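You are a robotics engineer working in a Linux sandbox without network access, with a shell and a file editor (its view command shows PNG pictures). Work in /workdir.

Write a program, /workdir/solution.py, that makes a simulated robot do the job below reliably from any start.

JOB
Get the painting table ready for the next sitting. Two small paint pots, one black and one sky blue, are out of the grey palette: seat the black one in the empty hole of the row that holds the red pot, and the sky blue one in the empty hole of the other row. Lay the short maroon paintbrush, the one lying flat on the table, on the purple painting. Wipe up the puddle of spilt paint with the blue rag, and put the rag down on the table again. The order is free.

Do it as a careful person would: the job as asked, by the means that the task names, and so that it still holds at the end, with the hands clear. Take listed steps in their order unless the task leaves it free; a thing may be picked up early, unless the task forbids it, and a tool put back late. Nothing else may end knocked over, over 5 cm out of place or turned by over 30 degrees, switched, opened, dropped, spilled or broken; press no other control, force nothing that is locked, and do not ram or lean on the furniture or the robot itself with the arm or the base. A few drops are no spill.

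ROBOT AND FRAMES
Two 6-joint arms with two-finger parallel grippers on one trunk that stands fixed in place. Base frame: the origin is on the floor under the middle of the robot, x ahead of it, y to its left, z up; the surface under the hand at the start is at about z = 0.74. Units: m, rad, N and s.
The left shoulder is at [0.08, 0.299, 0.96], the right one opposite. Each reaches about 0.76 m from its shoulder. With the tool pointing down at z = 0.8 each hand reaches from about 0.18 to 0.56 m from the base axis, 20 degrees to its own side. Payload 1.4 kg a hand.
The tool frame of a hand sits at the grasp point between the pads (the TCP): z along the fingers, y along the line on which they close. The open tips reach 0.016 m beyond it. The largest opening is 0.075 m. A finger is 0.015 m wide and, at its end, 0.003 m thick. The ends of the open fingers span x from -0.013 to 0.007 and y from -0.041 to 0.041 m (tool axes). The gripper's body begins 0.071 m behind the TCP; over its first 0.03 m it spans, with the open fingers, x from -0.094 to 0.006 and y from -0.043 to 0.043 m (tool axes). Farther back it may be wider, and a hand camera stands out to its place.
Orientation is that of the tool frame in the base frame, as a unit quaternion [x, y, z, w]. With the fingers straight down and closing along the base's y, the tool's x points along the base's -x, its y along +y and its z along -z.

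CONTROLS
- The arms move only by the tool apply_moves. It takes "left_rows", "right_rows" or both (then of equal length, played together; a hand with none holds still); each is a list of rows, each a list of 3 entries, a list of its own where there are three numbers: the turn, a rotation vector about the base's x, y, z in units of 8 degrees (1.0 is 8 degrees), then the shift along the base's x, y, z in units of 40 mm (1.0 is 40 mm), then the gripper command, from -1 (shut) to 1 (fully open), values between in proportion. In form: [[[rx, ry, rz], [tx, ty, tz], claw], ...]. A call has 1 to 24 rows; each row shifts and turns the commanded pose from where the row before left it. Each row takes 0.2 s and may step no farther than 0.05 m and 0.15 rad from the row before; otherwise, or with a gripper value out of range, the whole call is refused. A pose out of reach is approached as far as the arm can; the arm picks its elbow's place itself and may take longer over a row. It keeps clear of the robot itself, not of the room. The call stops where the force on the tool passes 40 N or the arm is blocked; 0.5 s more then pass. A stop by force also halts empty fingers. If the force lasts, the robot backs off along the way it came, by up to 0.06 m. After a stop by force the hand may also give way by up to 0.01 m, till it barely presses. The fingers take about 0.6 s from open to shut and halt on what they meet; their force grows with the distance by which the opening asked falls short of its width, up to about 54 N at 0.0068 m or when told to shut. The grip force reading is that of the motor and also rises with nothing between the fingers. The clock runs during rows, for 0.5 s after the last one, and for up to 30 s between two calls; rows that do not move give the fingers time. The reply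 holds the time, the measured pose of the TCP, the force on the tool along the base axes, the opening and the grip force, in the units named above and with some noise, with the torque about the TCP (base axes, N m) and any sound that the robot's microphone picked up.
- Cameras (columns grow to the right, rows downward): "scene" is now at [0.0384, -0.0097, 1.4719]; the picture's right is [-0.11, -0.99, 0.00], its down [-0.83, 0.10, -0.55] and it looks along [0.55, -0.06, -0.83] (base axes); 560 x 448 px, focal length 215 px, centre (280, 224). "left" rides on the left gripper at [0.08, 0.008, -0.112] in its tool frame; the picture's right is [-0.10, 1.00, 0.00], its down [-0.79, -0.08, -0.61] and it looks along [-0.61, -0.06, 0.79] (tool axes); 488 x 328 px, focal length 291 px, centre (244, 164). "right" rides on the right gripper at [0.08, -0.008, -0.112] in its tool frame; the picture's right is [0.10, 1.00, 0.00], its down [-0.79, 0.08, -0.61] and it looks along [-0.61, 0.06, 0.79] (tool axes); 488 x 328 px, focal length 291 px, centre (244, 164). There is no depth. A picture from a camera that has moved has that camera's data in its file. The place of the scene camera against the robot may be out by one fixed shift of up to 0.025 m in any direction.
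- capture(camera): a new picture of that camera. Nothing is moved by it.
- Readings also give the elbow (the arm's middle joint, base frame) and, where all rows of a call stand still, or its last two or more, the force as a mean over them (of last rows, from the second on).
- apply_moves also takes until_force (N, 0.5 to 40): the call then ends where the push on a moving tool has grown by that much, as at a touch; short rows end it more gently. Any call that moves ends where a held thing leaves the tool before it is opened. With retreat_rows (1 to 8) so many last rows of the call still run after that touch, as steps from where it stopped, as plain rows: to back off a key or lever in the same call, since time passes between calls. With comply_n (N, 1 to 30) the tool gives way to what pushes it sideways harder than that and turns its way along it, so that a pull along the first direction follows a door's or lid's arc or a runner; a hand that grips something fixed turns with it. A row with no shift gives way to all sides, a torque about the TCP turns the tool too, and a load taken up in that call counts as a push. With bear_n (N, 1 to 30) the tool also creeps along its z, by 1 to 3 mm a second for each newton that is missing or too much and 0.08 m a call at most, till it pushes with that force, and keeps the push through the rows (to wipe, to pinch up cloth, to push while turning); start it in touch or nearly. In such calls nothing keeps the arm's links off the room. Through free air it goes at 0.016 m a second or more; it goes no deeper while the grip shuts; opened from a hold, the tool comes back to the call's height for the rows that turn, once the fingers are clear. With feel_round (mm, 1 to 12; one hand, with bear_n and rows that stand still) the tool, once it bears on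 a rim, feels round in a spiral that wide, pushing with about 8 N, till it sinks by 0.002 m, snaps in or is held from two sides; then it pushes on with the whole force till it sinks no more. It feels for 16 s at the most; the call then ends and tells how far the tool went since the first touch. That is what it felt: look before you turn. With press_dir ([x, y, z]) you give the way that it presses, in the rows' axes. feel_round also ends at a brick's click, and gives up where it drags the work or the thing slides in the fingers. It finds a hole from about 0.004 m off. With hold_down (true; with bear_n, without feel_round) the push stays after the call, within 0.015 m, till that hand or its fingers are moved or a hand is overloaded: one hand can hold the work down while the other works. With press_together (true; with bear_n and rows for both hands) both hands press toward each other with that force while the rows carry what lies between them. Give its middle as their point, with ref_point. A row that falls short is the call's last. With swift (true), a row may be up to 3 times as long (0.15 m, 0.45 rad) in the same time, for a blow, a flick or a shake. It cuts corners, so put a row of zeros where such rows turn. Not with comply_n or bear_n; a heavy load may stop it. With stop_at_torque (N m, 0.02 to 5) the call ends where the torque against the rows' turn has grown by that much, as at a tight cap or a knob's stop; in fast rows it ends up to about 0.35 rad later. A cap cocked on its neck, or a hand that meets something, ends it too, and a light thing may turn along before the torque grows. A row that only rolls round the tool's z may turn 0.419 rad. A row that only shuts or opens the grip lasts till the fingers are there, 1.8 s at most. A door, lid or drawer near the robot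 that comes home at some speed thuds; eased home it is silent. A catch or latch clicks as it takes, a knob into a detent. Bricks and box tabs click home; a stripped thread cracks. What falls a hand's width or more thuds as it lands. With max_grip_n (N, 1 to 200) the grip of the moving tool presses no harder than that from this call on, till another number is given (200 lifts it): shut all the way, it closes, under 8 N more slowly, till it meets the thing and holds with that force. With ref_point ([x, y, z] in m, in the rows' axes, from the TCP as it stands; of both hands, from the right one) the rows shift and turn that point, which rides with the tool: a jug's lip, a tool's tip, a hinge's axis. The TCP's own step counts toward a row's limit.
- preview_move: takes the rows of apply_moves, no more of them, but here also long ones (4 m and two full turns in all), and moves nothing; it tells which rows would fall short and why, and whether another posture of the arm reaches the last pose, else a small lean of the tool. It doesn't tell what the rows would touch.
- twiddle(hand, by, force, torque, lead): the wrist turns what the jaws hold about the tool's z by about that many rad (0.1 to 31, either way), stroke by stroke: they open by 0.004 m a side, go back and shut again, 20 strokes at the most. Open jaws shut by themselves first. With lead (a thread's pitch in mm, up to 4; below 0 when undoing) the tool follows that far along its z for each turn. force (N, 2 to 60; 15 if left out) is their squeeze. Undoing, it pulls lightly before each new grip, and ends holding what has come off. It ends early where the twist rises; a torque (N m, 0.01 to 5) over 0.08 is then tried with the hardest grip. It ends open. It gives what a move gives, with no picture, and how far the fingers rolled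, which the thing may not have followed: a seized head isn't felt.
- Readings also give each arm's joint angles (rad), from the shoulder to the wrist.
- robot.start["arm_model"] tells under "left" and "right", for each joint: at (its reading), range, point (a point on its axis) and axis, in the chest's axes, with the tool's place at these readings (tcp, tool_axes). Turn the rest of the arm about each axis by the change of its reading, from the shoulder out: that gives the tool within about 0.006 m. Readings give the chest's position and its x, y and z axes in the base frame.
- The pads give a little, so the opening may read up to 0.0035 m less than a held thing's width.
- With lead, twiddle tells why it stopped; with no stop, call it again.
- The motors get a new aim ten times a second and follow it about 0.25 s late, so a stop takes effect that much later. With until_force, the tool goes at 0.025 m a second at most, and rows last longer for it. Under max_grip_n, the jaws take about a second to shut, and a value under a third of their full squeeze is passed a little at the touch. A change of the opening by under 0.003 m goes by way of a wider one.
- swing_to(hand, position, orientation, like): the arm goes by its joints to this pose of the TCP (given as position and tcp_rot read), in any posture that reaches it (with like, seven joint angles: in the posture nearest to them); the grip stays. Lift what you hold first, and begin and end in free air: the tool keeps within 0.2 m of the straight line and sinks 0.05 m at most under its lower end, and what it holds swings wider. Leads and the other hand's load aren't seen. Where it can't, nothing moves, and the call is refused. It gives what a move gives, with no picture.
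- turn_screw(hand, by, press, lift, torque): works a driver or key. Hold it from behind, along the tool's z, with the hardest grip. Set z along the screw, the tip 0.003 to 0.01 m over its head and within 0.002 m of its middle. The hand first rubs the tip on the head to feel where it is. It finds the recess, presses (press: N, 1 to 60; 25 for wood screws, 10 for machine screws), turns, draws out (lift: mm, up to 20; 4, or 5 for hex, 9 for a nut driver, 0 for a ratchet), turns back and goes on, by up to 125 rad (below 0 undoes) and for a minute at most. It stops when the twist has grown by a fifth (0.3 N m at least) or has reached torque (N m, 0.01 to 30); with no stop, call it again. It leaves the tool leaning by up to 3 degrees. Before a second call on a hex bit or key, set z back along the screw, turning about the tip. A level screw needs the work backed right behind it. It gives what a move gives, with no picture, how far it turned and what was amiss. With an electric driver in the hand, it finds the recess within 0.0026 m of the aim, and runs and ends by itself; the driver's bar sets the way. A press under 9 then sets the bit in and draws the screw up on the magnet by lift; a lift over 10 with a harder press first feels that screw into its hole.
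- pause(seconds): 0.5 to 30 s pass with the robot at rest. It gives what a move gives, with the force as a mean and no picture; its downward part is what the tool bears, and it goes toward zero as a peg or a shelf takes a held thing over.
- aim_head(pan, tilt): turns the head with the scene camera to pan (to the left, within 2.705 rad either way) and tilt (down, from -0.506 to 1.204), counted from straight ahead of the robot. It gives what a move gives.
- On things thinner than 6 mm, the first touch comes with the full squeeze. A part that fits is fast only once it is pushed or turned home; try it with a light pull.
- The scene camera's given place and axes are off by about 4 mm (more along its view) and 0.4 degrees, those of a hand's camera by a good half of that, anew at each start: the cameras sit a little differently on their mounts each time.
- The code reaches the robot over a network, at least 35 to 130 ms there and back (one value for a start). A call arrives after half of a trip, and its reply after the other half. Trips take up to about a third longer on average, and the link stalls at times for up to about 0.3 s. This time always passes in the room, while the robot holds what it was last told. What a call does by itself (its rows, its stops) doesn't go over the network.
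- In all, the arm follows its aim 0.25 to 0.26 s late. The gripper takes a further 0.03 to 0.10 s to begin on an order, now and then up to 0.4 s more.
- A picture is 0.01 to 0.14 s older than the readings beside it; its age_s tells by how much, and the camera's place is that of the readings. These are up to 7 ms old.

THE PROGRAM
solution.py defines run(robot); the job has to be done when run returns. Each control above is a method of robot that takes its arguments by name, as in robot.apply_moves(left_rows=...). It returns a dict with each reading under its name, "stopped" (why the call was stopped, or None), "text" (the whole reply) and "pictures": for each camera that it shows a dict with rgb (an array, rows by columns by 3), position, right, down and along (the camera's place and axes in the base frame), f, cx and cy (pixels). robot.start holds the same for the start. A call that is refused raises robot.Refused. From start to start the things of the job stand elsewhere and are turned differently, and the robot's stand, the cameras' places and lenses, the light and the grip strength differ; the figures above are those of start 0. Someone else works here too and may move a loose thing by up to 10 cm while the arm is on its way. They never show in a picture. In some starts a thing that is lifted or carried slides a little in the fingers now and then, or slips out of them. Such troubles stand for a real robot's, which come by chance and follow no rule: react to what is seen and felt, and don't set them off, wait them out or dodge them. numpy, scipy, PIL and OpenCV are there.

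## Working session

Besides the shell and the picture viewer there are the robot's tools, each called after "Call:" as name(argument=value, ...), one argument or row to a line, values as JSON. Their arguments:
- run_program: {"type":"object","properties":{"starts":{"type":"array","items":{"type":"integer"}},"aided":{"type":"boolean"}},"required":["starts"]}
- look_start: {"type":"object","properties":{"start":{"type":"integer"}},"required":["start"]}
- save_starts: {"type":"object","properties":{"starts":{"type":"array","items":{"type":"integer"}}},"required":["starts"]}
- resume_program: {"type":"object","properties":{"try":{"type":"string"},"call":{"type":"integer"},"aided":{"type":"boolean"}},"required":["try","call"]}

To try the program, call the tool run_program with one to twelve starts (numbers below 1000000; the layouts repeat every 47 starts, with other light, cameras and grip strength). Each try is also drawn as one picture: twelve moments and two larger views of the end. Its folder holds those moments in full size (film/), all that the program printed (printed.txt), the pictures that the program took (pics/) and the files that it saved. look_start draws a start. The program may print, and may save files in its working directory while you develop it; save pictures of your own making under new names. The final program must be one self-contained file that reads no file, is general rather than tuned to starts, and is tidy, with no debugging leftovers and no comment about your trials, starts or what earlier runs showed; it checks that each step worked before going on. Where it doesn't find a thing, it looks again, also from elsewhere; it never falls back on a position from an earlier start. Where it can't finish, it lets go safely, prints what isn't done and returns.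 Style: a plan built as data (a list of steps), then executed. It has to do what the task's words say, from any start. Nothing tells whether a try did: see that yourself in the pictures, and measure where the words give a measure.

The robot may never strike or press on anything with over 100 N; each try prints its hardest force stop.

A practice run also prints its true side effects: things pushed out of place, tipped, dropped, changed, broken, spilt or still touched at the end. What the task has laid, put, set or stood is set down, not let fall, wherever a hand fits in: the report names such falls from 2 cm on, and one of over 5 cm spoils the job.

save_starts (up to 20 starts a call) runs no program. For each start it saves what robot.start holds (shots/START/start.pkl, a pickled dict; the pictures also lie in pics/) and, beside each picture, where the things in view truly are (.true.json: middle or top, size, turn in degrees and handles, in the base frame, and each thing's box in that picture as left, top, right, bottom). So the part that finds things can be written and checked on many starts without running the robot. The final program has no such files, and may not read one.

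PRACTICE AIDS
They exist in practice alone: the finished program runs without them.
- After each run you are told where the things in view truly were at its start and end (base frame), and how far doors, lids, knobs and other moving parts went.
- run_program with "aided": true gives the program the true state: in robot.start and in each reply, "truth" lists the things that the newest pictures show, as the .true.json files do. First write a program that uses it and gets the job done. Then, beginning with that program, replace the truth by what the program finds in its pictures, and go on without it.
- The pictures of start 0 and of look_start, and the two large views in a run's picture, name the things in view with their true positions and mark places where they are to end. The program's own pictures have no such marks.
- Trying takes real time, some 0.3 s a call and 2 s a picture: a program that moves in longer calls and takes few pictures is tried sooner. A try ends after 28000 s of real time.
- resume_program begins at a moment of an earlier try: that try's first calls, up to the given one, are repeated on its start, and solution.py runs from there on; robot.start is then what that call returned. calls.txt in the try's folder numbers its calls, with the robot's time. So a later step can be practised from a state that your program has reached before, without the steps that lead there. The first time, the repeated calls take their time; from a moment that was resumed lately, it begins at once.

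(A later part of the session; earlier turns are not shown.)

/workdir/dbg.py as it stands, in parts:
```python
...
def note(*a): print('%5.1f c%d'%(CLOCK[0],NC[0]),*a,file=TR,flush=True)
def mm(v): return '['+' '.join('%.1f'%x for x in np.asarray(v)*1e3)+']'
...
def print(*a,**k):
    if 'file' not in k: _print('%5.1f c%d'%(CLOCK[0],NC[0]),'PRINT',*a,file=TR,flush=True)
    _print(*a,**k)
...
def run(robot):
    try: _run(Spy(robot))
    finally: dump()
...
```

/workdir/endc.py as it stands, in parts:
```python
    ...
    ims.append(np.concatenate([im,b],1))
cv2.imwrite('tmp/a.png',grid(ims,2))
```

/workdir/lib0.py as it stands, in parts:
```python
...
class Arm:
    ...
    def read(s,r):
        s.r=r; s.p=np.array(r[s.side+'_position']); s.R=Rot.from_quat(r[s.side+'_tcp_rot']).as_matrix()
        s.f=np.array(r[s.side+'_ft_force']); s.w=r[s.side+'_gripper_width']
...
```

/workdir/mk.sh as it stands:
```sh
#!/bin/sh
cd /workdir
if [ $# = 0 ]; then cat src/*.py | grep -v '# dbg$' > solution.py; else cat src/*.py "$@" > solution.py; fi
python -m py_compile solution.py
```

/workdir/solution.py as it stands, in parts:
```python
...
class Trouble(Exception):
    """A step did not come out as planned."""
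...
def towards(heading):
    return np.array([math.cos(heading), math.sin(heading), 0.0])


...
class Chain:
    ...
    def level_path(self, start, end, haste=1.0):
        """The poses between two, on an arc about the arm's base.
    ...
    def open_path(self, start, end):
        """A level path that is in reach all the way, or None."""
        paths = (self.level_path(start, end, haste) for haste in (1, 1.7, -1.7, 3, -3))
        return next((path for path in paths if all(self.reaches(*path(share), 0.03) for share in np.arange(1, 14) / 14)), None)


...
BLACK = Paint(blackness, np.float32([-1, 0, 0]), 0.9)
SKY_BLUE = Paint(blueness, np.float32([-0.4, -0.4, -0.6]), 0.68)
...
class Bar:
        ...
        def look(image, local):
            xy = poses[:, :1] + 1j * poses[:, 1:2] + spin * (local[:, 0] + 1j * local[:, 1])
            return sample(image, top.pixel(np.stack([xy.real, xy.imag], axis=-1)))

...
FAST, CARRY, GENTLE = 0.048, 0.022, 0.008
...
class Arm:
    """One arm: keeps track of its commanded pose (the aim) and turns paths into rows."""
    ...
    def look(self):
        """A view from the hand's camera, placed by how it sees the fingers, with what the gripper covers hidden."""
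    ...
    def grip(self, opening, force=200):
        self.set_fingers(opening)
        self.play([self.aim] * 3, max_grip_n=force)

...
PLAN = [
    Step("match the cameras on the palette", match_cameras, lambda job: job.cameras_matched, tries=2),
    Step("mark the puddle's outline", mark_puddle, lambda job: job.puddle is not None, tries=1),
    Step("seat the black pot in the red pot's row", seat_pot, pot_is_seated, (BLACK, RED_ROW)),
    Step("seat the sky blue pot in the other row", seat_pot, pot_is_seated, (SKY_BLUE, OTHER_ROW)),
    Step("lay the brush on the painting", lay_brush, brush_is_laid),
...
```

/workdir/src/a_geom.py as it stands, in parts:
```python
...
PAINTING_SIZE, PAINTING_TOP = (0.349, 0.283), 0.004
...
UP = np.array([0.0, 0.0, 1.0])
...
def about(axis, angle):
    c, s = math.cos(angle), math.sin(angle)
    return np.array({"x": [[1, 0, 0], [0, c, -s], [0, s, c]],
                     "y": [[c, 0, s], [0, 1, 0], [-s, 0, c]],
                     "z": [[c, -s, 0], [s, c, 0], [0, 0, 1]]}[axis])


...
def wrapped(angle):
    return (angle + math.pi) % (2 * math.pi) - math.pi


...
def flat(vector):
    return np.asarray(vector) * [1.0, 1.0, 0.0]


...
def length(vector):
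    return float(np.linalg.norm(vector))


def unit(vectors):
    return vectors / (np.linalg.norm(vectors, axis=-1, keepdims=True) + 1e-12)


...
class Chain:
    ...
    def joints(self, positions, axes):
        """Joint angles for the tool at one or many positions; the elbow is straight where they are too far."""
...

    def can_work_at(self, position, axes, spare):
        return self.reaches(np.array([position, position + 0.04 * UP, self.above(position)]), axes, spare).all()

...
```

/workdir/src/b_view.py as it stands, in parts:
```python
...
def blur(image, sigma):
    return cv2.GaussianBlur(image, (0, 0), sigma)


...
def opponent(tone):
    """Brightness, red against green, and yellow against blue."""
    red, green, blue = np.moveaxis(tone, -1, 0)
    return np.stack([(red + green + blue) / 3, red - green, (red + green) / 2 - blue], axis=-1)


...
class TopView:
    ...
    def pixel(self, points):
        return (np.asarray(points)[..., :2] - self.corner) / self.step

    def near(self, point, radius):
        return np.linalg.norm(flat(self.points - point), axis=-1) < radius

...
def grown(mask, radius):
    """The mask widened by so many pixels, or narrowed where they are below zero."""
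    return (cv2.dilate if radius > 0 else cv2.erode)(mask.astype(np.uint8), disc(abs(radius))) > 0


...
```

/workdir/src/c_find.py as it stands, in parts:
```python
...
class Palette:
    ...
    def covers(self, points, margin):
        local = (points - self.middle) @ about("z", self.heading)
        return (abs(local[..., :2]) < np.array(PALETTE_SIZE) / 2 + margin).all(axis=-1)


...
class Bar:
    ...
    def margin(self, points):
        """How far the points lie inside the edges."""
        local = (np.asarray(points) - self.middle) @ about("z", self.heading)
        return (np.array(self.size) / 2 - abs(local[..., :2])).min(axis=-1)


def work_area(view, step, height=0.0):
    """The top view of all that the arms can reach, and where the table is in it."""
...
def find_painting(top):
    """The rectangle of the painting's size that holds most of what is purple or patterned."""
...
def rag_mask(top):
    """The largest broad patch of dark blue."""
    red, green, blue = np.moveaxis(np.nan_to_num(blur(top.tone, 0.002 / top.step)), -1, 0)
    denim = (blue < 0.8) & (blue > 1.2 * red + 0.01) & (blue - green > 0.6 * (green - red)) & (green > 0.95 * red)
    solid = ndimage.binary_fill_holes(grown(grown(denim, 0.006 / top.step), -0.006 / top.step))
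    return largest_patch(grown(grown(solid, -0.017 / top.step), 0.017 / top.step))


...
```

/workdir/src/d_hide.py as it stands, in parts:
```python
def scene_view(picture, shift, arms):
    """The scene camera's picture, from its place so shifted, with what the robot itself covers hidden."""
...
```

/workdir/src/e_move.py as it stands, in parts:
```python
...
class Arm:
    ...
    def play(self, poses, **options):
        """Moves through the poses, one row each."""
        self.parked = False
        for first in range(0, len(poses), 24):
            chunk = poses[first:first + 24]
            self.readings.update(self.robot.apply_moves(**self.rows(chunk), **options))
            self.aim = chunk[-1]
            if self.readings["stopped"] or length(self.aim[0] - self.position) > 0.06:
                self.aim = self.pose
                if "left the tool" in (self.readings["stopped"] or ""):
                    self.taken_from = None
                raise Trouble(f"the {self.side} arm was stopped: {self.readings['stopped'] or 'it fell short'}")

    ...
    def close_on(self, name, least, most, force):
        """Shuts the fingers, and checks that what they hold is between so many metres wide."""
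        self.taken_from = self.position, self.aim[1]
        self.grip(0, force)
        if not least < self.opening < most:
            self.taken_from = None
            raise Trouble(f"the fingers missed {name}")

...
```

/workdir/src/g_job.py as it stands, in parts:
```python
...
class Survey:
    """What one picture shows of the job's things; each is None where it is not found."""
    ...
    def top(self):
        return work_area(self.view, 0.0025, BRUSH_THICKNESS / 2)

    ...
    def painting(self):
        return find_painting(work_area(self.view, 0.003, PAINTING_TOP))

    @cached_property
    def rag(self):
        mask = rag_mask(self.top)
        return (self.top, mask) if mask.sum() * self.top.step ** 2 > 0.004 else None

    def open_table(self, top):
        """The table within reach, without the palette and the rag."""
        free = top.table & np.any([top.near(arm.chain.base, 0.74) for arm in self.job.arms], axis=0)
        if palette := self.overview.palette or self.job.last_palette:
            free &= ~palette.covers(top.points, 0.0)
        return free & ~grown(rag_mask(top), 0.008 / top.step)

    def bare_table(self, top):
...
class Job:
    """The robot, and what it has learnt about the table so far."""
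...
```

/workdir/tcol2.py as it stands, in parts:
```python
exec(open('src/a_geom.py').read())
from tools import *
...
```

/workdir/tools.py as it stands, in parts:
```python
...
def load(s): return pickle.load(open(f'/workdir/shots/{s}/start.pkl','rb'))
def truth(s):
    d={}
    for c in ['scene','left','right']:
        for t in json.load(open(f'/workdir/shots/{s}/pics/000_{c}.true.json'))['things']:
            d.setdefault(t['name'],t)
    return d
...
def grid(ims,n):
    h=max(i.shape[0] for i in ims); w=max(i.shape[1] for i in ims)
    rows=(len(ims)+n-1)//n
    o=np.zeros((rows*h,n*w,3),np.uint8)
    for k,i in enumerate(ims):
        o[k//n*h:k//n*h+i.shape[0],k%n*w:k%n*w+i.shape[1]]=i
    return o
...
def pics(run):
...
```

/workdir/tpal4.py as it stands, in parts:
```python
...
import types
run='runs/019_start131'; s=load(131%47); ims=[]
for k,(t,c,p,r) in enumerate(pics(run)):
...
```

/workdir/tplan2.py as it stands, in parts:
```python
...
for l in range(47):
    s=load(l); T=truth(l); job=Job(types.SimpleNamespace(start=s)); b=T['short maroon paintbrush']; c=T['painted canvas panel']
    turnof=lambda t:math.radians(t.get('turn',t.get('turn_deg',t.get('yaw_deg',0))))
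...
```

```bash
cd /workdir && grep -n "laid\|PLAN brush" runs/020_start125/trace.txt | cut -c1-200; grep -n "def find_painting" -B3 -A32 src/c_find.py; grep -n "def work_area" -A12 src/*.py; grep -n "class TopView" -A48 src/b_view.py; cat tscene.py | head -40
```

```text
48:149.6 c83 laid? False [419.1 18.5 744.5] h2.70 L200 0.45 [-60.3 -238.2]
49:149.6 c84 PLAN brush [419.1 18.5 744.5] h2.70 L200 on [706.6 134.6 744.0] h1.60 L349 ('left', np.float64(5.84), 0.25, 0.0, 0.0)
57:207.9 c117 laid? True [645.9 141.1 744.5] h1.61 L200 0.45 [81.5 66.2]
71:307.8 c169 laid? True [645.9 141.9 744.5] h1.61 L200 0.45 [81.5 65.5]
72:307.8 c169 laid? True [645.9 141.9 744.5] h1.61 L200 0.45 [81.5 65.5]
197-    return Bar(part.middle + shift * towards(part.heading), part.heading, (BRUSH_LENGTH, BRUSH_THICKNESS))
198-
199-
200:def find_painting(top):
201-    """The rectangle of the painting's size that holds most of what is purple or patterned."""
202-    colours = np.nan_to_num(opponent(top.tone))
203-    red, green, blue = np.moveaxis(top.tone, -1, 0)
204-    purple = blur((np.minimum(red, blue) - green) / (green + 0.1), 1.0)
205-    pattern = blur(np.linalg.norm(colours - blur(colours, 2.0), axis=-1), 1.5)
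206-    painted = np.maximum(purple / 0.05, pattern / 0.05 - 0.3).clip(0, 1) * (blur(colours[..., 0], 2.0) > 0.6)
207-    evidence = np.where(top.table, painted - 0.45, -0.45).astype(np.float32) * top.seen
208-    box = tuple(round(s / top.step) for s in PAINTING_SIZE)
209-    best = (0,)
210-    for heading in np.arange(0, math.pi, 0.025):
211-        image, place = top.turned(evidence, heading)
212-        score, row, column = peak(cv2.blur(np.nan_to_num(image), box))
213-        if score > best[0]:
214-            best = (score, heading, place(row, column))
215-    top.score = best[0]  # dbg
216-    top.painted = painted  # dbg
217-    return Bar(best[2], best[1], PAINTING_SIZE) if best[0] > 0.12 else None
218-
219-
220-def rag_mask(top):
221-    """The largest broad patch of dark blue."""
222-    red, green, blue = np.moveaxis(np.nan_to_num(blur(top.tone, 0.002 / top.step)), -1, 0)
223-    denim = (blue < 0.8) & (blue > 1.2 * red + 0.01) & (blue - green > 0.6 * (green - red)) & (green > 0.95 * red)
224-    solid = ndimage.binary_fill_holes(grown(grown(denim, 0.006 / top.step), -0.006 / top.step))
225-    return largest_patch(grown(grown(solid, -0.017 / top.step), 0.017 / top.step))
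226-
227-
228-def tints(top, sigma):
229-    """How much more red than green, and more green than blue, each place is than the table nearby."""
230-    red, green, blue = np.moveaxis(blur(top.tone, sigma / top.step), -1, 0)
231-    own = np.stack([red - green, green - blue], axis=-1) / (red[..., None] + 0.05)
232-    bare = (np.nan_to_num(abs(own).max(axis=-1), nan=1) < 0.04).astype(np.float32)[..., None]
src/c_find.py:63:def work_area(view, step, height=0.0):
src/c_find.py-64-    """The top view of all that the arms can reach, and where the table is in it."""
src/c_find.py-65-    top = TopView(view, (0.55, 0.0), np.array([0.45, 0.8]), step, height)
src/c_find.py-66-    bare = grown(grown(is_table(np.nan_to_num(top.tone)), -0.012 / step), 0.012 / step)
src/c_find.py-67-    labels, count = ndimage.label(bare)
src/c_find.py-68-    sizes = np.bincount(labels.ravel()) * step ** 2
src/c_find.py-69-    sizes[0] = 0
src/c_find.py-70-    top.table = hull_of(sizes[labels] > 0.02)
src/c_find.py-71-    return top
src/c_find.py-72-
src/c_find.py-73-
src/c_find.py-74-def broad_things(top, margin):
src/c_find.py-75-    """Where something clearly broader than a pot covers the table, with a margin round it."""
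97:class TopView:
98-    """A level plane as a view shows it, laid out square to the base frame; nan where unseen."""
99-
100-    def __init__(self, view, middle, half, step, height=0.0):
101-        self.step, self.height = step, height
102-        self.corner = np.asarray(middle[:2]) - half
103-        columns, rows = np.meshgrid(*(np.arange(round(2 * h / step)) + 0.5 for h in np.broadcast_to(half, 2)))
104-        self.points = self.place(np.stack([columns, rows], axis=-1))
105-        image = view.seen()
106-        per_step = view.f * step / length(at_height(middle, height) - view.origin)
107-        if per_step > 1.5:
108-            image = blur(image, per_step / 3)
109-        self.tone = sample(image, view.project(self.points))
110-        self.seen = np.isfinite(self.tone[..., 0])
111-
112-    def place(self, pixels):
113-        xy = self.corner + np.asarray(pixels) * self.step
114-        return np.concatenate([xy, np.full(xy.shape[:-1] + (1,), TABLE_Z + self.height)], axis=-1)
115-
116-    def pixel(self, points):
117-        return (np.asarray(points)[..., :2] - self.corner) / self.step
118-
119-    def near(self, point, radius):
120-        return np.linalg.norm(flat(self.points - point), axis=-1) < radius
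121-
122-    def turned(self, image, heading):
123-        """The image with that heading along its rows, and the places of its pixels."""
124-        count = round(math.hypot(*image.shape[:2]))
125-        middle = np.array(image.shape[1::-1]) / 2
126-        spin = about("z", heading)[:2, :2]
127-        shift = middle - spin @ np.full(2, count / 2 - 0.5) - 0.5
128-        result = cv2.warpAffine(image, np.c_[spin, shift], (count, count), flags=cv2.INTER_LINEAR | cv2.WARP_INVERSE_MAP,
129-                                borderValue=(math.nan,) * 4)
130-        return result, lambda row, column: self.place(spin @ [column, row] + shift + 0.5)
131-
132-
133-def peak(image):
134-    row, column = np.unravel_index(np.argmax(image), image.shape)
135-    return float(image[row, column]), row, column
136-
137-
138-def largest_patch(mask):
139-    labels, count = ndimage.label(mask)
140-    return labels == 1 + np.argmax(np.bincount(labels.ravel())[1:]) if count else labels > 0
141-
142-
143-def hull_of(mask):
144-    filled = np.zeros(mask.shape, np.uint8)
145-    if mask.any():
for f in 'a_geom b_view c_find d_hide d_track e_move f_plan g_job'.split(): exec(open(f'src/{f}.py').read())
from tools import *
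import types,sys,time
np.set_printoptions(suppress=True,precision=3,linewidth=200)
def eul(R): h,l,t=Rotation.from_matrix(R@about('y',-math.pi)).as_euler('ZXY'); return 'h%.2f t%.2f'%(h,-t)
for run in sorted(glob.glob('runs/007_*')):
    st=int(run.split('start')[1]); s=load(st%47); T=truth(st%47)
    t,c,p,r=[x for x in pics(run) if x[1]=='scene'][0]
    job=Job(types.SimpleNamespace(start=s)); job.readings.update(r)
    sv=Survey(job,scene_view(p,0,job.arms)); job.latest=sv; sv.palette
    out=f'{st:2d}'
    for n,paint in (('black',BLACK),('sky blue',SKY_BLUE)):
        top=work_area(sv.view,.002,POT_HEIGHT); al=sv.bare_table(top)&~broad_things(top,.012); sc,rim=find_pot(top,paint,al); s2,r2=find_pot(top,paint,al&~top.near(rim,.045))
        pal=sv.palette; top=TopView(sv.view,pal.middle,.18,.002,SEATED_RIM+.005); taken=[top.near(pal.cell(i),.012) for i in range(12) if i not in pal.empty]
        s3,_=find_pot(top,paint,np.any([top.near(pal.cell(c),.045) for c in pal.empty],axis=0)&~np.any(taken,axis=0))
        e=length(flat(rim-T[n+' paint pot']['centre']))*1e3 if n+' paint pot' in T else -1
        out+=' | %.2f e%2.0f false %.2f %s pal %.2f'%(sc,e,s2,r2[:2] if s2>.55 else '',s3)
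    b=sv.brush; sc=sv.top.score; tb=T.get('short maroon paintbrush')
    if b and tb: d=(b.middle-tb['centre'])@about('z',b.heading); out+=' | brush %.2f along %3.0f across %3.0f'%(sc,d[0]*1e3,d[1]*1e3)
    far=np.linalg.norm(flat(sv.top.points[:,:,None]-np.linspace(*b.ends(),20)),axis=-1).min(-1)>.02
    find_brush(sv.top,sv.bare_table(sv.top)&far&~broad_things(sv.top,.005),0); out+=' false %.2f'%sv.top.score
    print(out); continue
    t0=time.time(); top,rag=sv.rag; sp=sv.puddle
    for a in job.arms:
        wc,w,cs=plan_wiping(a.chain,sp); cost,pos,R=plan_pinch(a,top,rag)
        if w is not None and cost<9: out+=' | %s wipe %.2f %s pinch %.2f %s %s d%.0f'%(a.side[0],wc,eul(w),cost,eul(R),pos[:2],1e3*top.step*sample(ndimage.distance_transform_edt(rag).astype(np.float32),top.pixel([pos]))[0])
    print(out,'%.1fs'%(time.time()-t0))
```

```bash
cd /workdir && cat > tpaint.py <<'E'
for f in 'a_geom b_view c_find d_hide d_track e_move f_plan g_job'.split(): exec(open(f'src/{f}.py').read())
from tools import *
import types,sys,time
from multiprocessing import Pool
def one(run):
    st=int(run.split('start')[1]); s=load(st%47); T=truth(st%47)['painted canvas panel']
    S=[x for x in pics(run) if x[1]=='scene']; t,c,p,r=S[min(3,len(S)-1)]
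    job=Job(types.SimpleNamespace(start=s)); job.readings.update(r)
    v=scene_view(p,0,job.arms); top=work_area(v,.003,PAINTING_TOP); b=find_painting(top)
    d=(b.middle-T['centre'])@about('z',np.radians(T['yaw']))
    im=np.concatenate([np.nan_to_num(top.tone*200).clip(0,255)[...,::-1],np.repeat((np.nan_to_num(top.painted)*(100+155*top.table))[...,None],3,2)],1).astype(np.uint8)
    im[:,:300][abs(b.margin(top.points))<.002]=(0,255,0)
    return run,'%s %.2f %.0f %.0f %.1f'%(run[5:],top.score,d[0]*1e3,d[1]*1e3,np.degrees(wrapped(2*(b.heading-np.radians(T['yaw'])))/2)),im,length(d[:2])
R=Pool(8).map(one,[r for r in sorted(glob.glob('runs/007_*')+glob.glob('runs/01[789]_*')+glob.glob('runs/02?_*')) if 'from' not in r])
R.sort(key=lambda r:-r[3])
for r in R[:10]: print(r[1])
print(len(R),np.median([r[3] for r in R]))
cv2.imwrite('tmp/a.png',grid([r[2] for r in R[:4]],2))
E
python tpaint.py
```

```text
020_start125 0.29 -41 -45 -2.3
020_start121 0.32 -4 30 89.3
019_start108 0.24 20 -17 -90.0
019_start104 0.30 -5 -25 -89.2
007_start54 0.27 2 -25 89.4
020_start110 0.32 24 5 89.8
018_start189 0.29 21 7 90.0
019_start138 0.35 -20 -8 -89.0
019_start139 0.30 -17 12 89.1
019_start135 0.37 -6 -20 88.6
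42 0.014631549077683402
```

View /workdir/tmp/a.png

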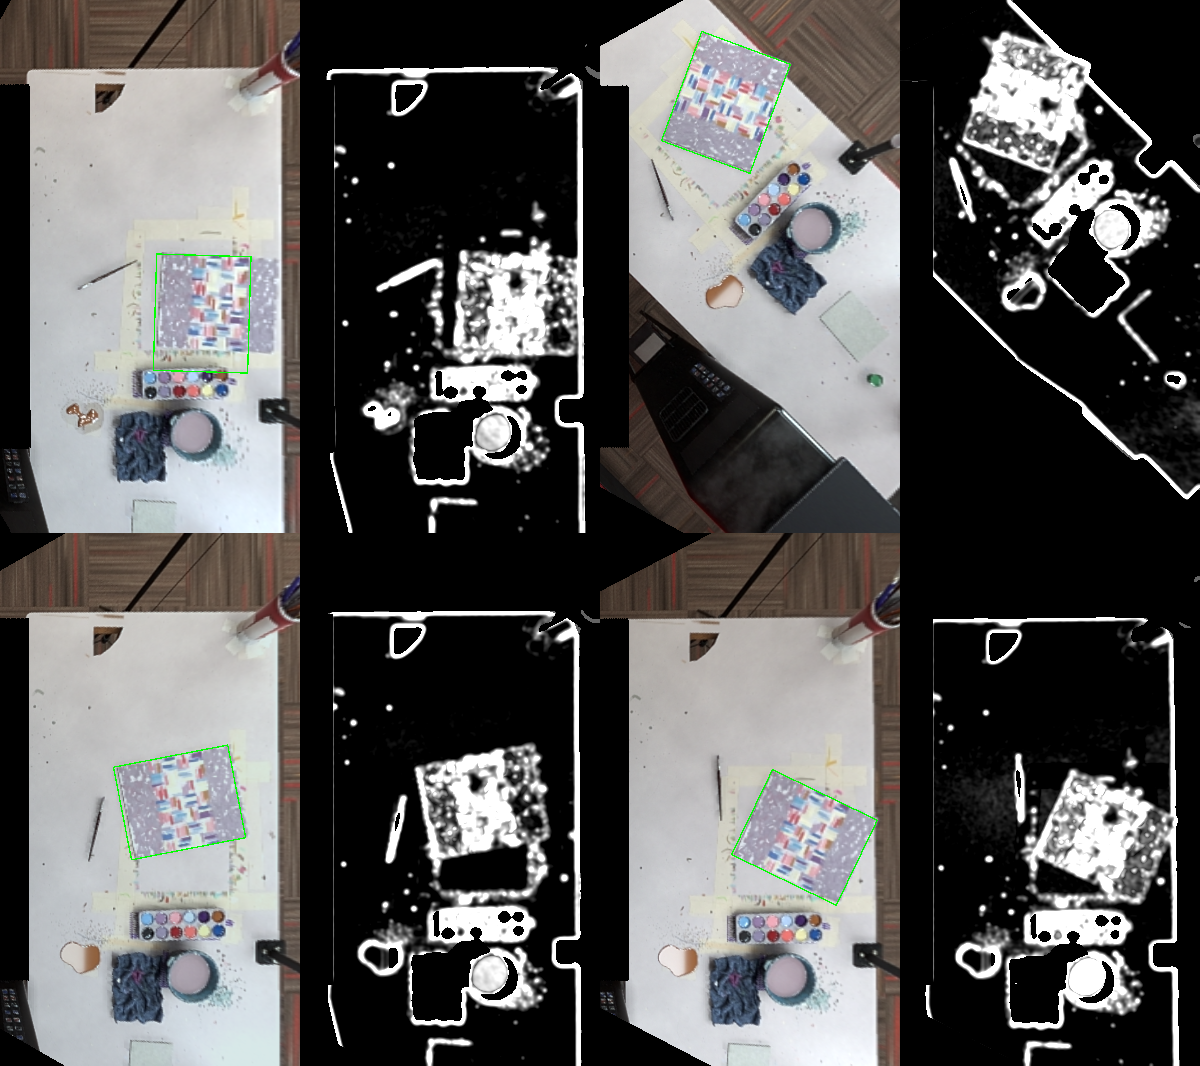

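```bash
cd /workdir && cp -r src src_old4 && python - <<'E'
import re
def sub(f,a,b):
    s=open(f).read(); assert s.count(a)==1,(f,a,s.count(a)); open(f,'w').write(s.replace(a,b))
sub('src/c_find.py','def find_painting(top):','def find_painting(top, allowed):')
sub('src/c_find.py','np.maximum(purple / 0.05, pattern','np.maximum(purple / 0.035, pattern')
sub('src/c_find.py','np.where(top.table, painted - 0.45','np.where(allowed, painted - 0.45')
sub('src/g_job.py','''        return find_painting(work_area(self.view, 0.003, PAINTING_TOP))
''','''        top = work_area(self.view, 0.003, PAINTING_TOP)
        return find_painting(top, self.off_palette(top))
''')
sub('src/g_job.py','''    def open_table(self, top):
        """The table within reach, without the palette and the rag."""
        free = top.table & np.any([top.near(arm.chain.base, 0.74) for arm in self.job.arms], axis=0)
        if palette := self.overview.palette or self.job.last_palette:
            free &= ~palette.covers(top.points, 0.0)
        return free & ~grown(rag_mask(top), 0.008 / top.step)
''','''    def off_palette(self, top):
        """The table without the palette."""
        palette = self.overview.palette or self.job.last_palette
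        return top.table & ~palette.covers(top.points, 0.0) if palette else top.table

    def open_table(self, top):
        """The table within reach, without the palette and the rag."""
        in_reach = np.any([top.near(arm.chain.base, 0.74) for arm in self.job.arms], axis=0)
        return self.off_palette(top) & in_reach & ~grown(rag_mask(top), 0.008 / top.step)
''')
sub('src/a_geom.py','''    def can_work_at(self''','''    def drawn_in(self, position, axes):
        """The position, or the first place from it toward the arm's base over which the elbow is well bent."""
        places = position - np.arange(0, 0.04, 0.002)[:, None] * unit(flat(position - self.base))
        return places[np.argmax(self.joints(places + 0.04 * UP, axes)[:, 2] > 0.55)]

    def can_work_at(self''')
sub('src/e_move.py','''        self.taken_from = self.position, self.aim[1]
''','''        self.taken_from = self.chain.drawn_in(self.position, self.aim[1]), self.aim[1]
''')
sub('src/e_move.py','''            if self.readings["stopped"] or length(self.aim[0] - self.position) > 0.06:
                self.aim = self.pose
''','''            if not self.readings["stopped"] and length(self.aim[0] - self.position) > 0.06:
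                self.readings.update(self.robot.pause(seconds=2))
            if self.readings["stopped"] or length(self.aim[0] - self.position) > 0.06:
                self.aim = self.pose
''')
s=open('tpaint.py').read()
s=s.replace("b=find_painting(top)","sv=Survey(job,v); b=find_painting(top,sv.off_palette(top)); sh=flat(sv.palette.middle-truth(st%47)['paint palette']['centre']) if sv.palette and 'paint palette' in truth(st%47) else 0")
s=s.replace("d=(b.middle-T['centre'])","d=(b.middle-sh-T['centre'])").replace("wrapped(2*(b.heading-np.radians(T['yaw'])))","wrapped(2*(b.heading+math.pi/2-np.radians(T['yaw'])))")
s=s.replace("print(len(R)","print('min score',min(float(r[1].split()[1]) for r in R),'max turn',max(abs(float(r[1].split()[-1])) for r in R)); print(len(R)")
open('tpaint.py','w').write(s)
E
python tpaint.py
```

```text
020_start125 0.29 -30 -45 89.1
007_start12 0.42 15 8 0.8
020_start132 0.42 0 -15 -1.0
007_start19 0.35 4 -14 2.1
007_start45 0.44 -4 11 -0.9
020_start110 0.38 1 -11 -0.2
017_start142 0.34 10 0 -0.0
019_start131 0.27 7 -7 0.1
019_start108 0.26 -1 -10 0.0
018_start189 0.31 8 -6 -0.0
min score 0.24 max turn 89.1
42 0.007267864870141492
```

```bash
cd /workdir && cat > t.py <<'E'
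exec(open('tpaint.py').read().split('def one')[0])
ims=[]
for run in ['runs/020_start125','runs/020_start132','runs/019_start131','runs/019_start108']:
    st=int(run.split('start')[1]); s=load(st%47); T=truth(st%47)['painted canvas panel']
    S=[x for x in pics(run) if x[1]=='scene']; t,c,p,r=S[min(3,len(S)-1)]
    job=Job(types.SimpleNamespace(start=s)); job.readings.update(r)
    v=scene_view(p,0,job.arms); top=work_area(v,.003,PAINTING_TOP); sv=Survey(job,v); al=sv.off_palette(top)
    colours = np.nan_to_num(opponent(top.tone))
    red, green, blue = np.moveaxis(top.tone, -1, 0)
    purple = blur((np.minimum(red, blue) - green) / (green + 0.1), 1.0)
    pattern = blur(np.linalg.norm(colours - blur(colours, 2.0), axis=-1), 1.5)
    x,y=top.pixel(T['centre']).astype(int); sl=np.s_[max(y-100,0):max(y-100,0)+200,100:300]
    g=lambda a:np.repeat((np.nan_to_num(a).clip(0,1)*255)[...,None],3,2)
    ims.append(cv2.resize(np.concatenate([np.nan_to_num(top.tone*200).clip(0,255)[...,::-1][sl],g(purple/.05)[sl],g(pattern/.1)[sl],g(al*1.)[sl],g((1-colours[...,0])/.25)[sl]],1).astype(np.uint8),None,fx=1.4,fy=1.4))
cv2.imwrite('tmp/a.png',np.concatenate(ims))
E
python t.py
```

```text
(no output)
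```

View /workdir/tmp/a.png

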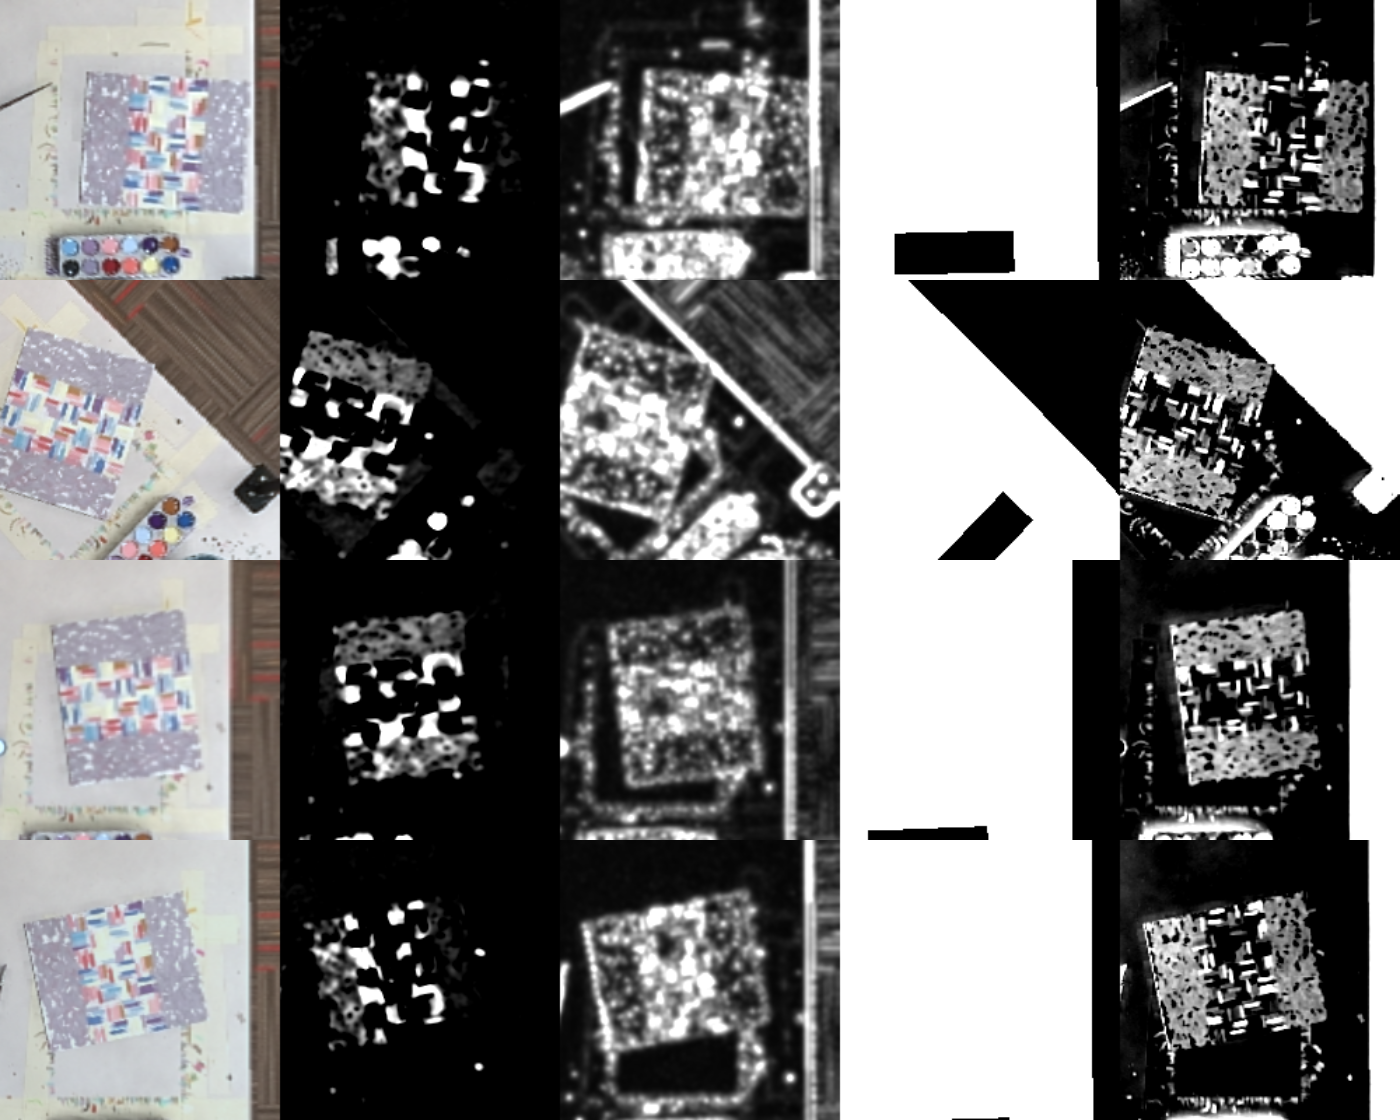

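```bash
cd /workdir && python - <<'E'
def sub(f,a,b):
    s=open(f).read(); assert s.count(a)==1,(f,a,s.count(a)); open(f,'w').write(s.replace(a,b))
sub('src/c_find.py','''    painted = np.maximum(purple / 0.035, pattern / 0.05 - 0.3).clip(0, 1) * (blur(colours[..., 0], 2.0) > 0.6)
''','''    light = blur(colours[..., 0], 1.5)
    mottled = np.minimum((1 - light) / 0.09, pattern / 0.02)
    painted = np.max([purple / 0.04, pattern / 0.05 - 0.3, mottled], axis=0).clip(0, 1) * (light > 0.6)
''')
sub('src/c_find.py','what is purple or patterned.','what is purple, patterned, or dim and mottled.')
E
python tpaint.py
```

```text
007_start12 0.48 15 11 0.8
020_start132 0.50 3 -12 0.4
007_start45 0.51 -4 11 -0.9
020_start110 0.47 4 -11 -0.2
020_start125 0.46 -10 -6 0.3
017_start142 0.51 11 1 1.4
020_start99 0.50 9 4 0.6
018_start189 0.49 8 -6 -0.0
020_start121 0.49 4 9 -0.7
019_start139 0.47 -7 6 -0.9
min score 0.43 max turn 1.4
42 0.007014438964763075
```

```bash
cd /workdir && sed -i 's/if best\[0\] > 0.12 else None/if best[0] > 0.2 else None/' src/c_find.py && grep -n "PAINTING_SIZE) if" src/c_find.py && sed -n 40,140p dbg.py | cut -c1-230; cat only.py; grep -n "class Bar" -A22 src/c_find.py
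```

```text
219:    return Bar(best[2], best[1], PAINTING_SIZE) if best[0] > 0.2 else None
    overlay(view,pot_outline(view,*(r or (guesses[0][:3],np.eye(3))),floor)[0][::2],'',(255,0,0) if r is None else (255,255,0))
def _held(r,h,v):
    note('   held',mm(h.rim),dg(h.axes[:,2]),'%d %d'%v.info,'tcp',mm(h.arm.position)); p,R=h.arm.pose
    overlay(v,pot_outline(v,p+R@h.rim,R@h.axes)[0][::2],'',(255,255,0))
def _bar(b): return None if b is None else '%s h%.2f L%.0f'%(mm(b.middle),b.heading,b.size[0]*1e3)
def _brush(r,v,b,grip):
    note(' p%d brush'%(NP[0]-1),_bar(r),'%.2f'%v.info[0],_bar(v.info[1]))
    overlay(v,v.project(np.linspace(*(r or b).ends(),20)),'',(255,255,0) if r else (255,0,0))
def _top(top,masks,name):
    im=np.ascontiguousarray((np.nan_to_num(top.tone)*200).clip(0,255).astype(np.uint8)); k=max(1,480//len(im)); im=cv2.resize(im,None,fx=k,fy=k,interpolation=cv2.INTER_CUBIC)
    for m,c in zip(masks,((0,255,0),(255,255,0))): cv2.drawContours(im,cv2.findContours(cv2.resize(m.astype(np.uint8),None,fx=k,fy=k,interpolation=0),cv2.RETR_LIST,1)[0],-1,c,1)
    cv2.imwrite('%s_%03d.png'%(name,NP[0]-1),im.transpose(1,0,2)[::-1,::-1,::-1])
def _left(r,job,arm): note(' p%d paint left'%(NP[0]-1),len(r)); _top(arm.info[0],arm.info[1:],'left')
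wrap_fn('locate_palette',_pal); wrap_fn('fit_pot',_pot); wrap_fn('locate_brush',_brush); wrap_fn('paint_left',_left)

wrap_fn('settle',lambda r,a,p,*x:note('settle',mm(p),'err',mm(a.position-p),'lag',mm(a.position-a.aim[0])),Arm)
wrap_fn('touch_down',lambda r,a,p,**k:note('touch',mm(p),'err',mm(a.position-p),'lag',mm(a.position-a.aim[0]),'f',a.support),Arm)
wrap_fn('stroke',lambda r,a,c:note('stroke',len(c),mm(c[-1]),'err',mm(a.position-c[-1]),'w',a.opening,'f',a.support),Arm)
wrap_fn('grip',lambda r,a,o,*x:note('grip',a.side,'%.3f'%o,'->',a.opening,a.readings[a.side+'_finger_force'],mm(a.position)),Arm)
wrap_fn('see',_held,HeldPot)
wrap_fn('match_cameras',lambda r,j:note('shift',mm(j.camera_shift)))
def _eul(R): h,l,t=Rotation.from_matrix(R@about('y',-math.pi)).as_euler('ZXY'); return 'h%.2f t%.2f l%.2f'%(h,-t,l)
wrap_fn('plan_pot_move',lambda r,arms,rim,o,goal,*a:note('PLAN pot',mm(rim),mm(goal),*(('%.2f'%r[0],r[1].side,_eul(r[2]),_eul(r[3])) if r else [None])))
wrap_fn('plan_brush_move',lambda g,arms,b,o,pa:note('PLAN brush',_bar(b),'on',_bar(pa),g and (g.arm.side,round(g.heading,2),g.tilt,g.lean,g.ahead)))
wrap_fn('plan_pinch',lambda r,arm,*a:r[0]<9 and note('PLAN pinch',arm.side,'%.2f'%r[0],mm(r[1]),_eul(r[2])))
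wrap_fn('plan_wiping',lambda r,c,sp:r[0]<9 and note('PLAN wipe %.2f'%r[0],_eul(r[1]),len(sp),mm(sp.mean(0))))
def _laid(r,j): s=j.survey; note('laid?',r,_bar(s.brush),'%.2f'%s.top.score,s.brush and s.painting and mm(s.painting.margin(s.brush.ends())))
wrap_fn('brush_is_laid',_laid)
for _s in PLAN:
    _s.do=globals()[_s.do.__name__]; _s.is_done=globals().get(_s.is_done.__name__,_s.is_done)
_print=print
def print(*a,**k):
    if 'file' not in k: _print('%5.1f c%d'%(CLOCK[0],NC[0]),'PRINT',*a,file=TR,flush=True)
    _print(*a,**k)
_run=run
def run(robot):
    try: _run(Spy(robot))
    finally: dump()
wrap_fn('camera_offset',lambda r,*a:note('   camoff',None if r is None else mm(r)) if NP[0]<3 else 0)
for _s in PLAN: _s.tries=min(_s.tries,3)
48:class Bar:
49-    """Something long and flat: a middle, the heading of its long side, and its length and width."""
50-    middle: np.ndarray
51-    heading: float
52-    size: tuple
53-
54-    def ends(self):
55-        return self.middle + np.outer([-0.5, 0.5], towards(self.heading)) * self.size[0]
56-
57-    def margin(self, points):
58-        """How far the points lie inside the edges."""
59-        local = (np.asarray(points) - self.middle) @ about("z", self.heading)
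60-        return (np.array(self.size) / 2 - abs(local[..., :2])).min(axis=-1)
61-
62-
63-def work_area(view, step, height=0.0):
64-    """The top view of all that the arms can reach, and where the table is in it."""
65-    top = TopView(view, (0.55, 0.0), np.array([0.45, 0.8]), step, height)
66-    bare = grown(grown(is_table(np.nan_to_num(top.tone)), -0.012 / step), 0.012 / step)
67-    labels, count = ndimage.label(bare)
68-    sizes = np.bincount(labels.ravel()) * step ** 2
69-    sizes[0] = 0
70-    top.table = hull_of(sizes[labels] > 0.02)
```

```bash
cd /workdir && cat > inject.py <<'E'

# ---- staged troubles (test builds only)
import zlib
STAGE={}
def _setup(robot):
    rng=np.random.default_rng(zlib.crc32(robot.start['pictures']['scene']['rgb'].tobytes()))
    off=lambda lo=.035:towards(rng.uniform(0,6.28))*rng.uniform(lo,.1)
    def drop(): return ('drop',rng.uniform(.8,1.0) if rng.random()<.6 else 1.0,towards(rng.uniform(0,6.28))*rng.uniform(0,.008))
    STAGE.update({BLACK:drop() if rng.random()<.7 else ('moved',off()),SKY_BLUE:drop() if rng.random()<.7 else ('moved',off())})
    STAGE['brush']=[('brush',off()),('painting',off(.08)),('drop',rng.uniform(.3,1))][rng.integers(3)]
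    STAGE['rag']=[('moved',towards(rng.uniform(1.6,3.6))*rng.uniform(.03,.08)),('drop',rng.uniform(.1,.9)),None][rng.integers(3)]
    note('STAGE',list(STAGE.values()))
NOW=[None]
def _staged(name,key):
    f=globals()[name]
    def g(job,*a):
        NOW[0]=STAGE.pop(key(*a),None); note('NOW',NOW[0])
        try: return f(job,*a)
        finally: NOW[0]=None
    for s in PLAN:
        if s.do is f: s.do=g; s.tries=4
_staged('seat_pot',lambda p,r:p); _staged('lay_brush',lambda:'brush'); _staged('wipe_puddle',lambda:'rag')
_find=Job.find
def find(job,name,seek):
    r=_find(job,name,seek); n=NOW[0]
    if n and n[0]=='moved' and name=='the pot': return r+n[1]
    if n and 'the '+n[0]==name: return replace(r,middle=r.middle+n[1])
    if n and n[0]=='moved' and name=='the rag': return r[0],np.roll(r[1],np.round(n[1][1::-1]/r[0].step).astype(int),(0,1))
    return r
Job.find=find
def _drop(arm):
    NOW[0]=None; note('DROP at',mm(arm.position)); arm.grip(arm.opening+.008); arm.taken_from=None
    arm.look(); raise Trouble('staged drop')
_carry=Arm.carry
def carry(arm,position,axes,speed=CARRY):
    n=NOW[0]
    if n and n[0]=='drop' and arm.taken_from is not None and speed==CARRY:
        path=arm.chain.open_path(arm.aim,(position,axes)) or arm.chain.level_path(arm.aim,(position,axes))
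        p,R=path(n[1]); _carry(arm,p+(n[2] if len(n)>2 else 0),R); _drop(arm)
    _carry(arm,position,axes,speed)
Arm.carry=carry
_stroke=Arm.stroke
def stroke(arm,corners):
    n=NOW[0]
    if n and n[0]=='drop': _stroke(arm,corners[:int(n[1]*len(corners))]); _drop(arm)
    _stroke(arm,corners)
Arm.stroke=stroke
_run2=run
def run(robot): _setup(robot); _run2(robot)
E
./mk.sh dbg.py inject.py && python -c "
import solution as s, tools
class R: start=tools.load(3)
s._setup(R); print(open('trace.txt').read())"
```

```text
  0.0 c0 STAGE [('drop', 0.9528738523035986, array([-0.00486296, -0.0037054 ,  0.        ])), ('drop', 1.0, array([-0.00252355, -0.00731002,  0.        ])), ('drop', 0.33070236140482456), ('drop', 0.34525322147251886)]
```

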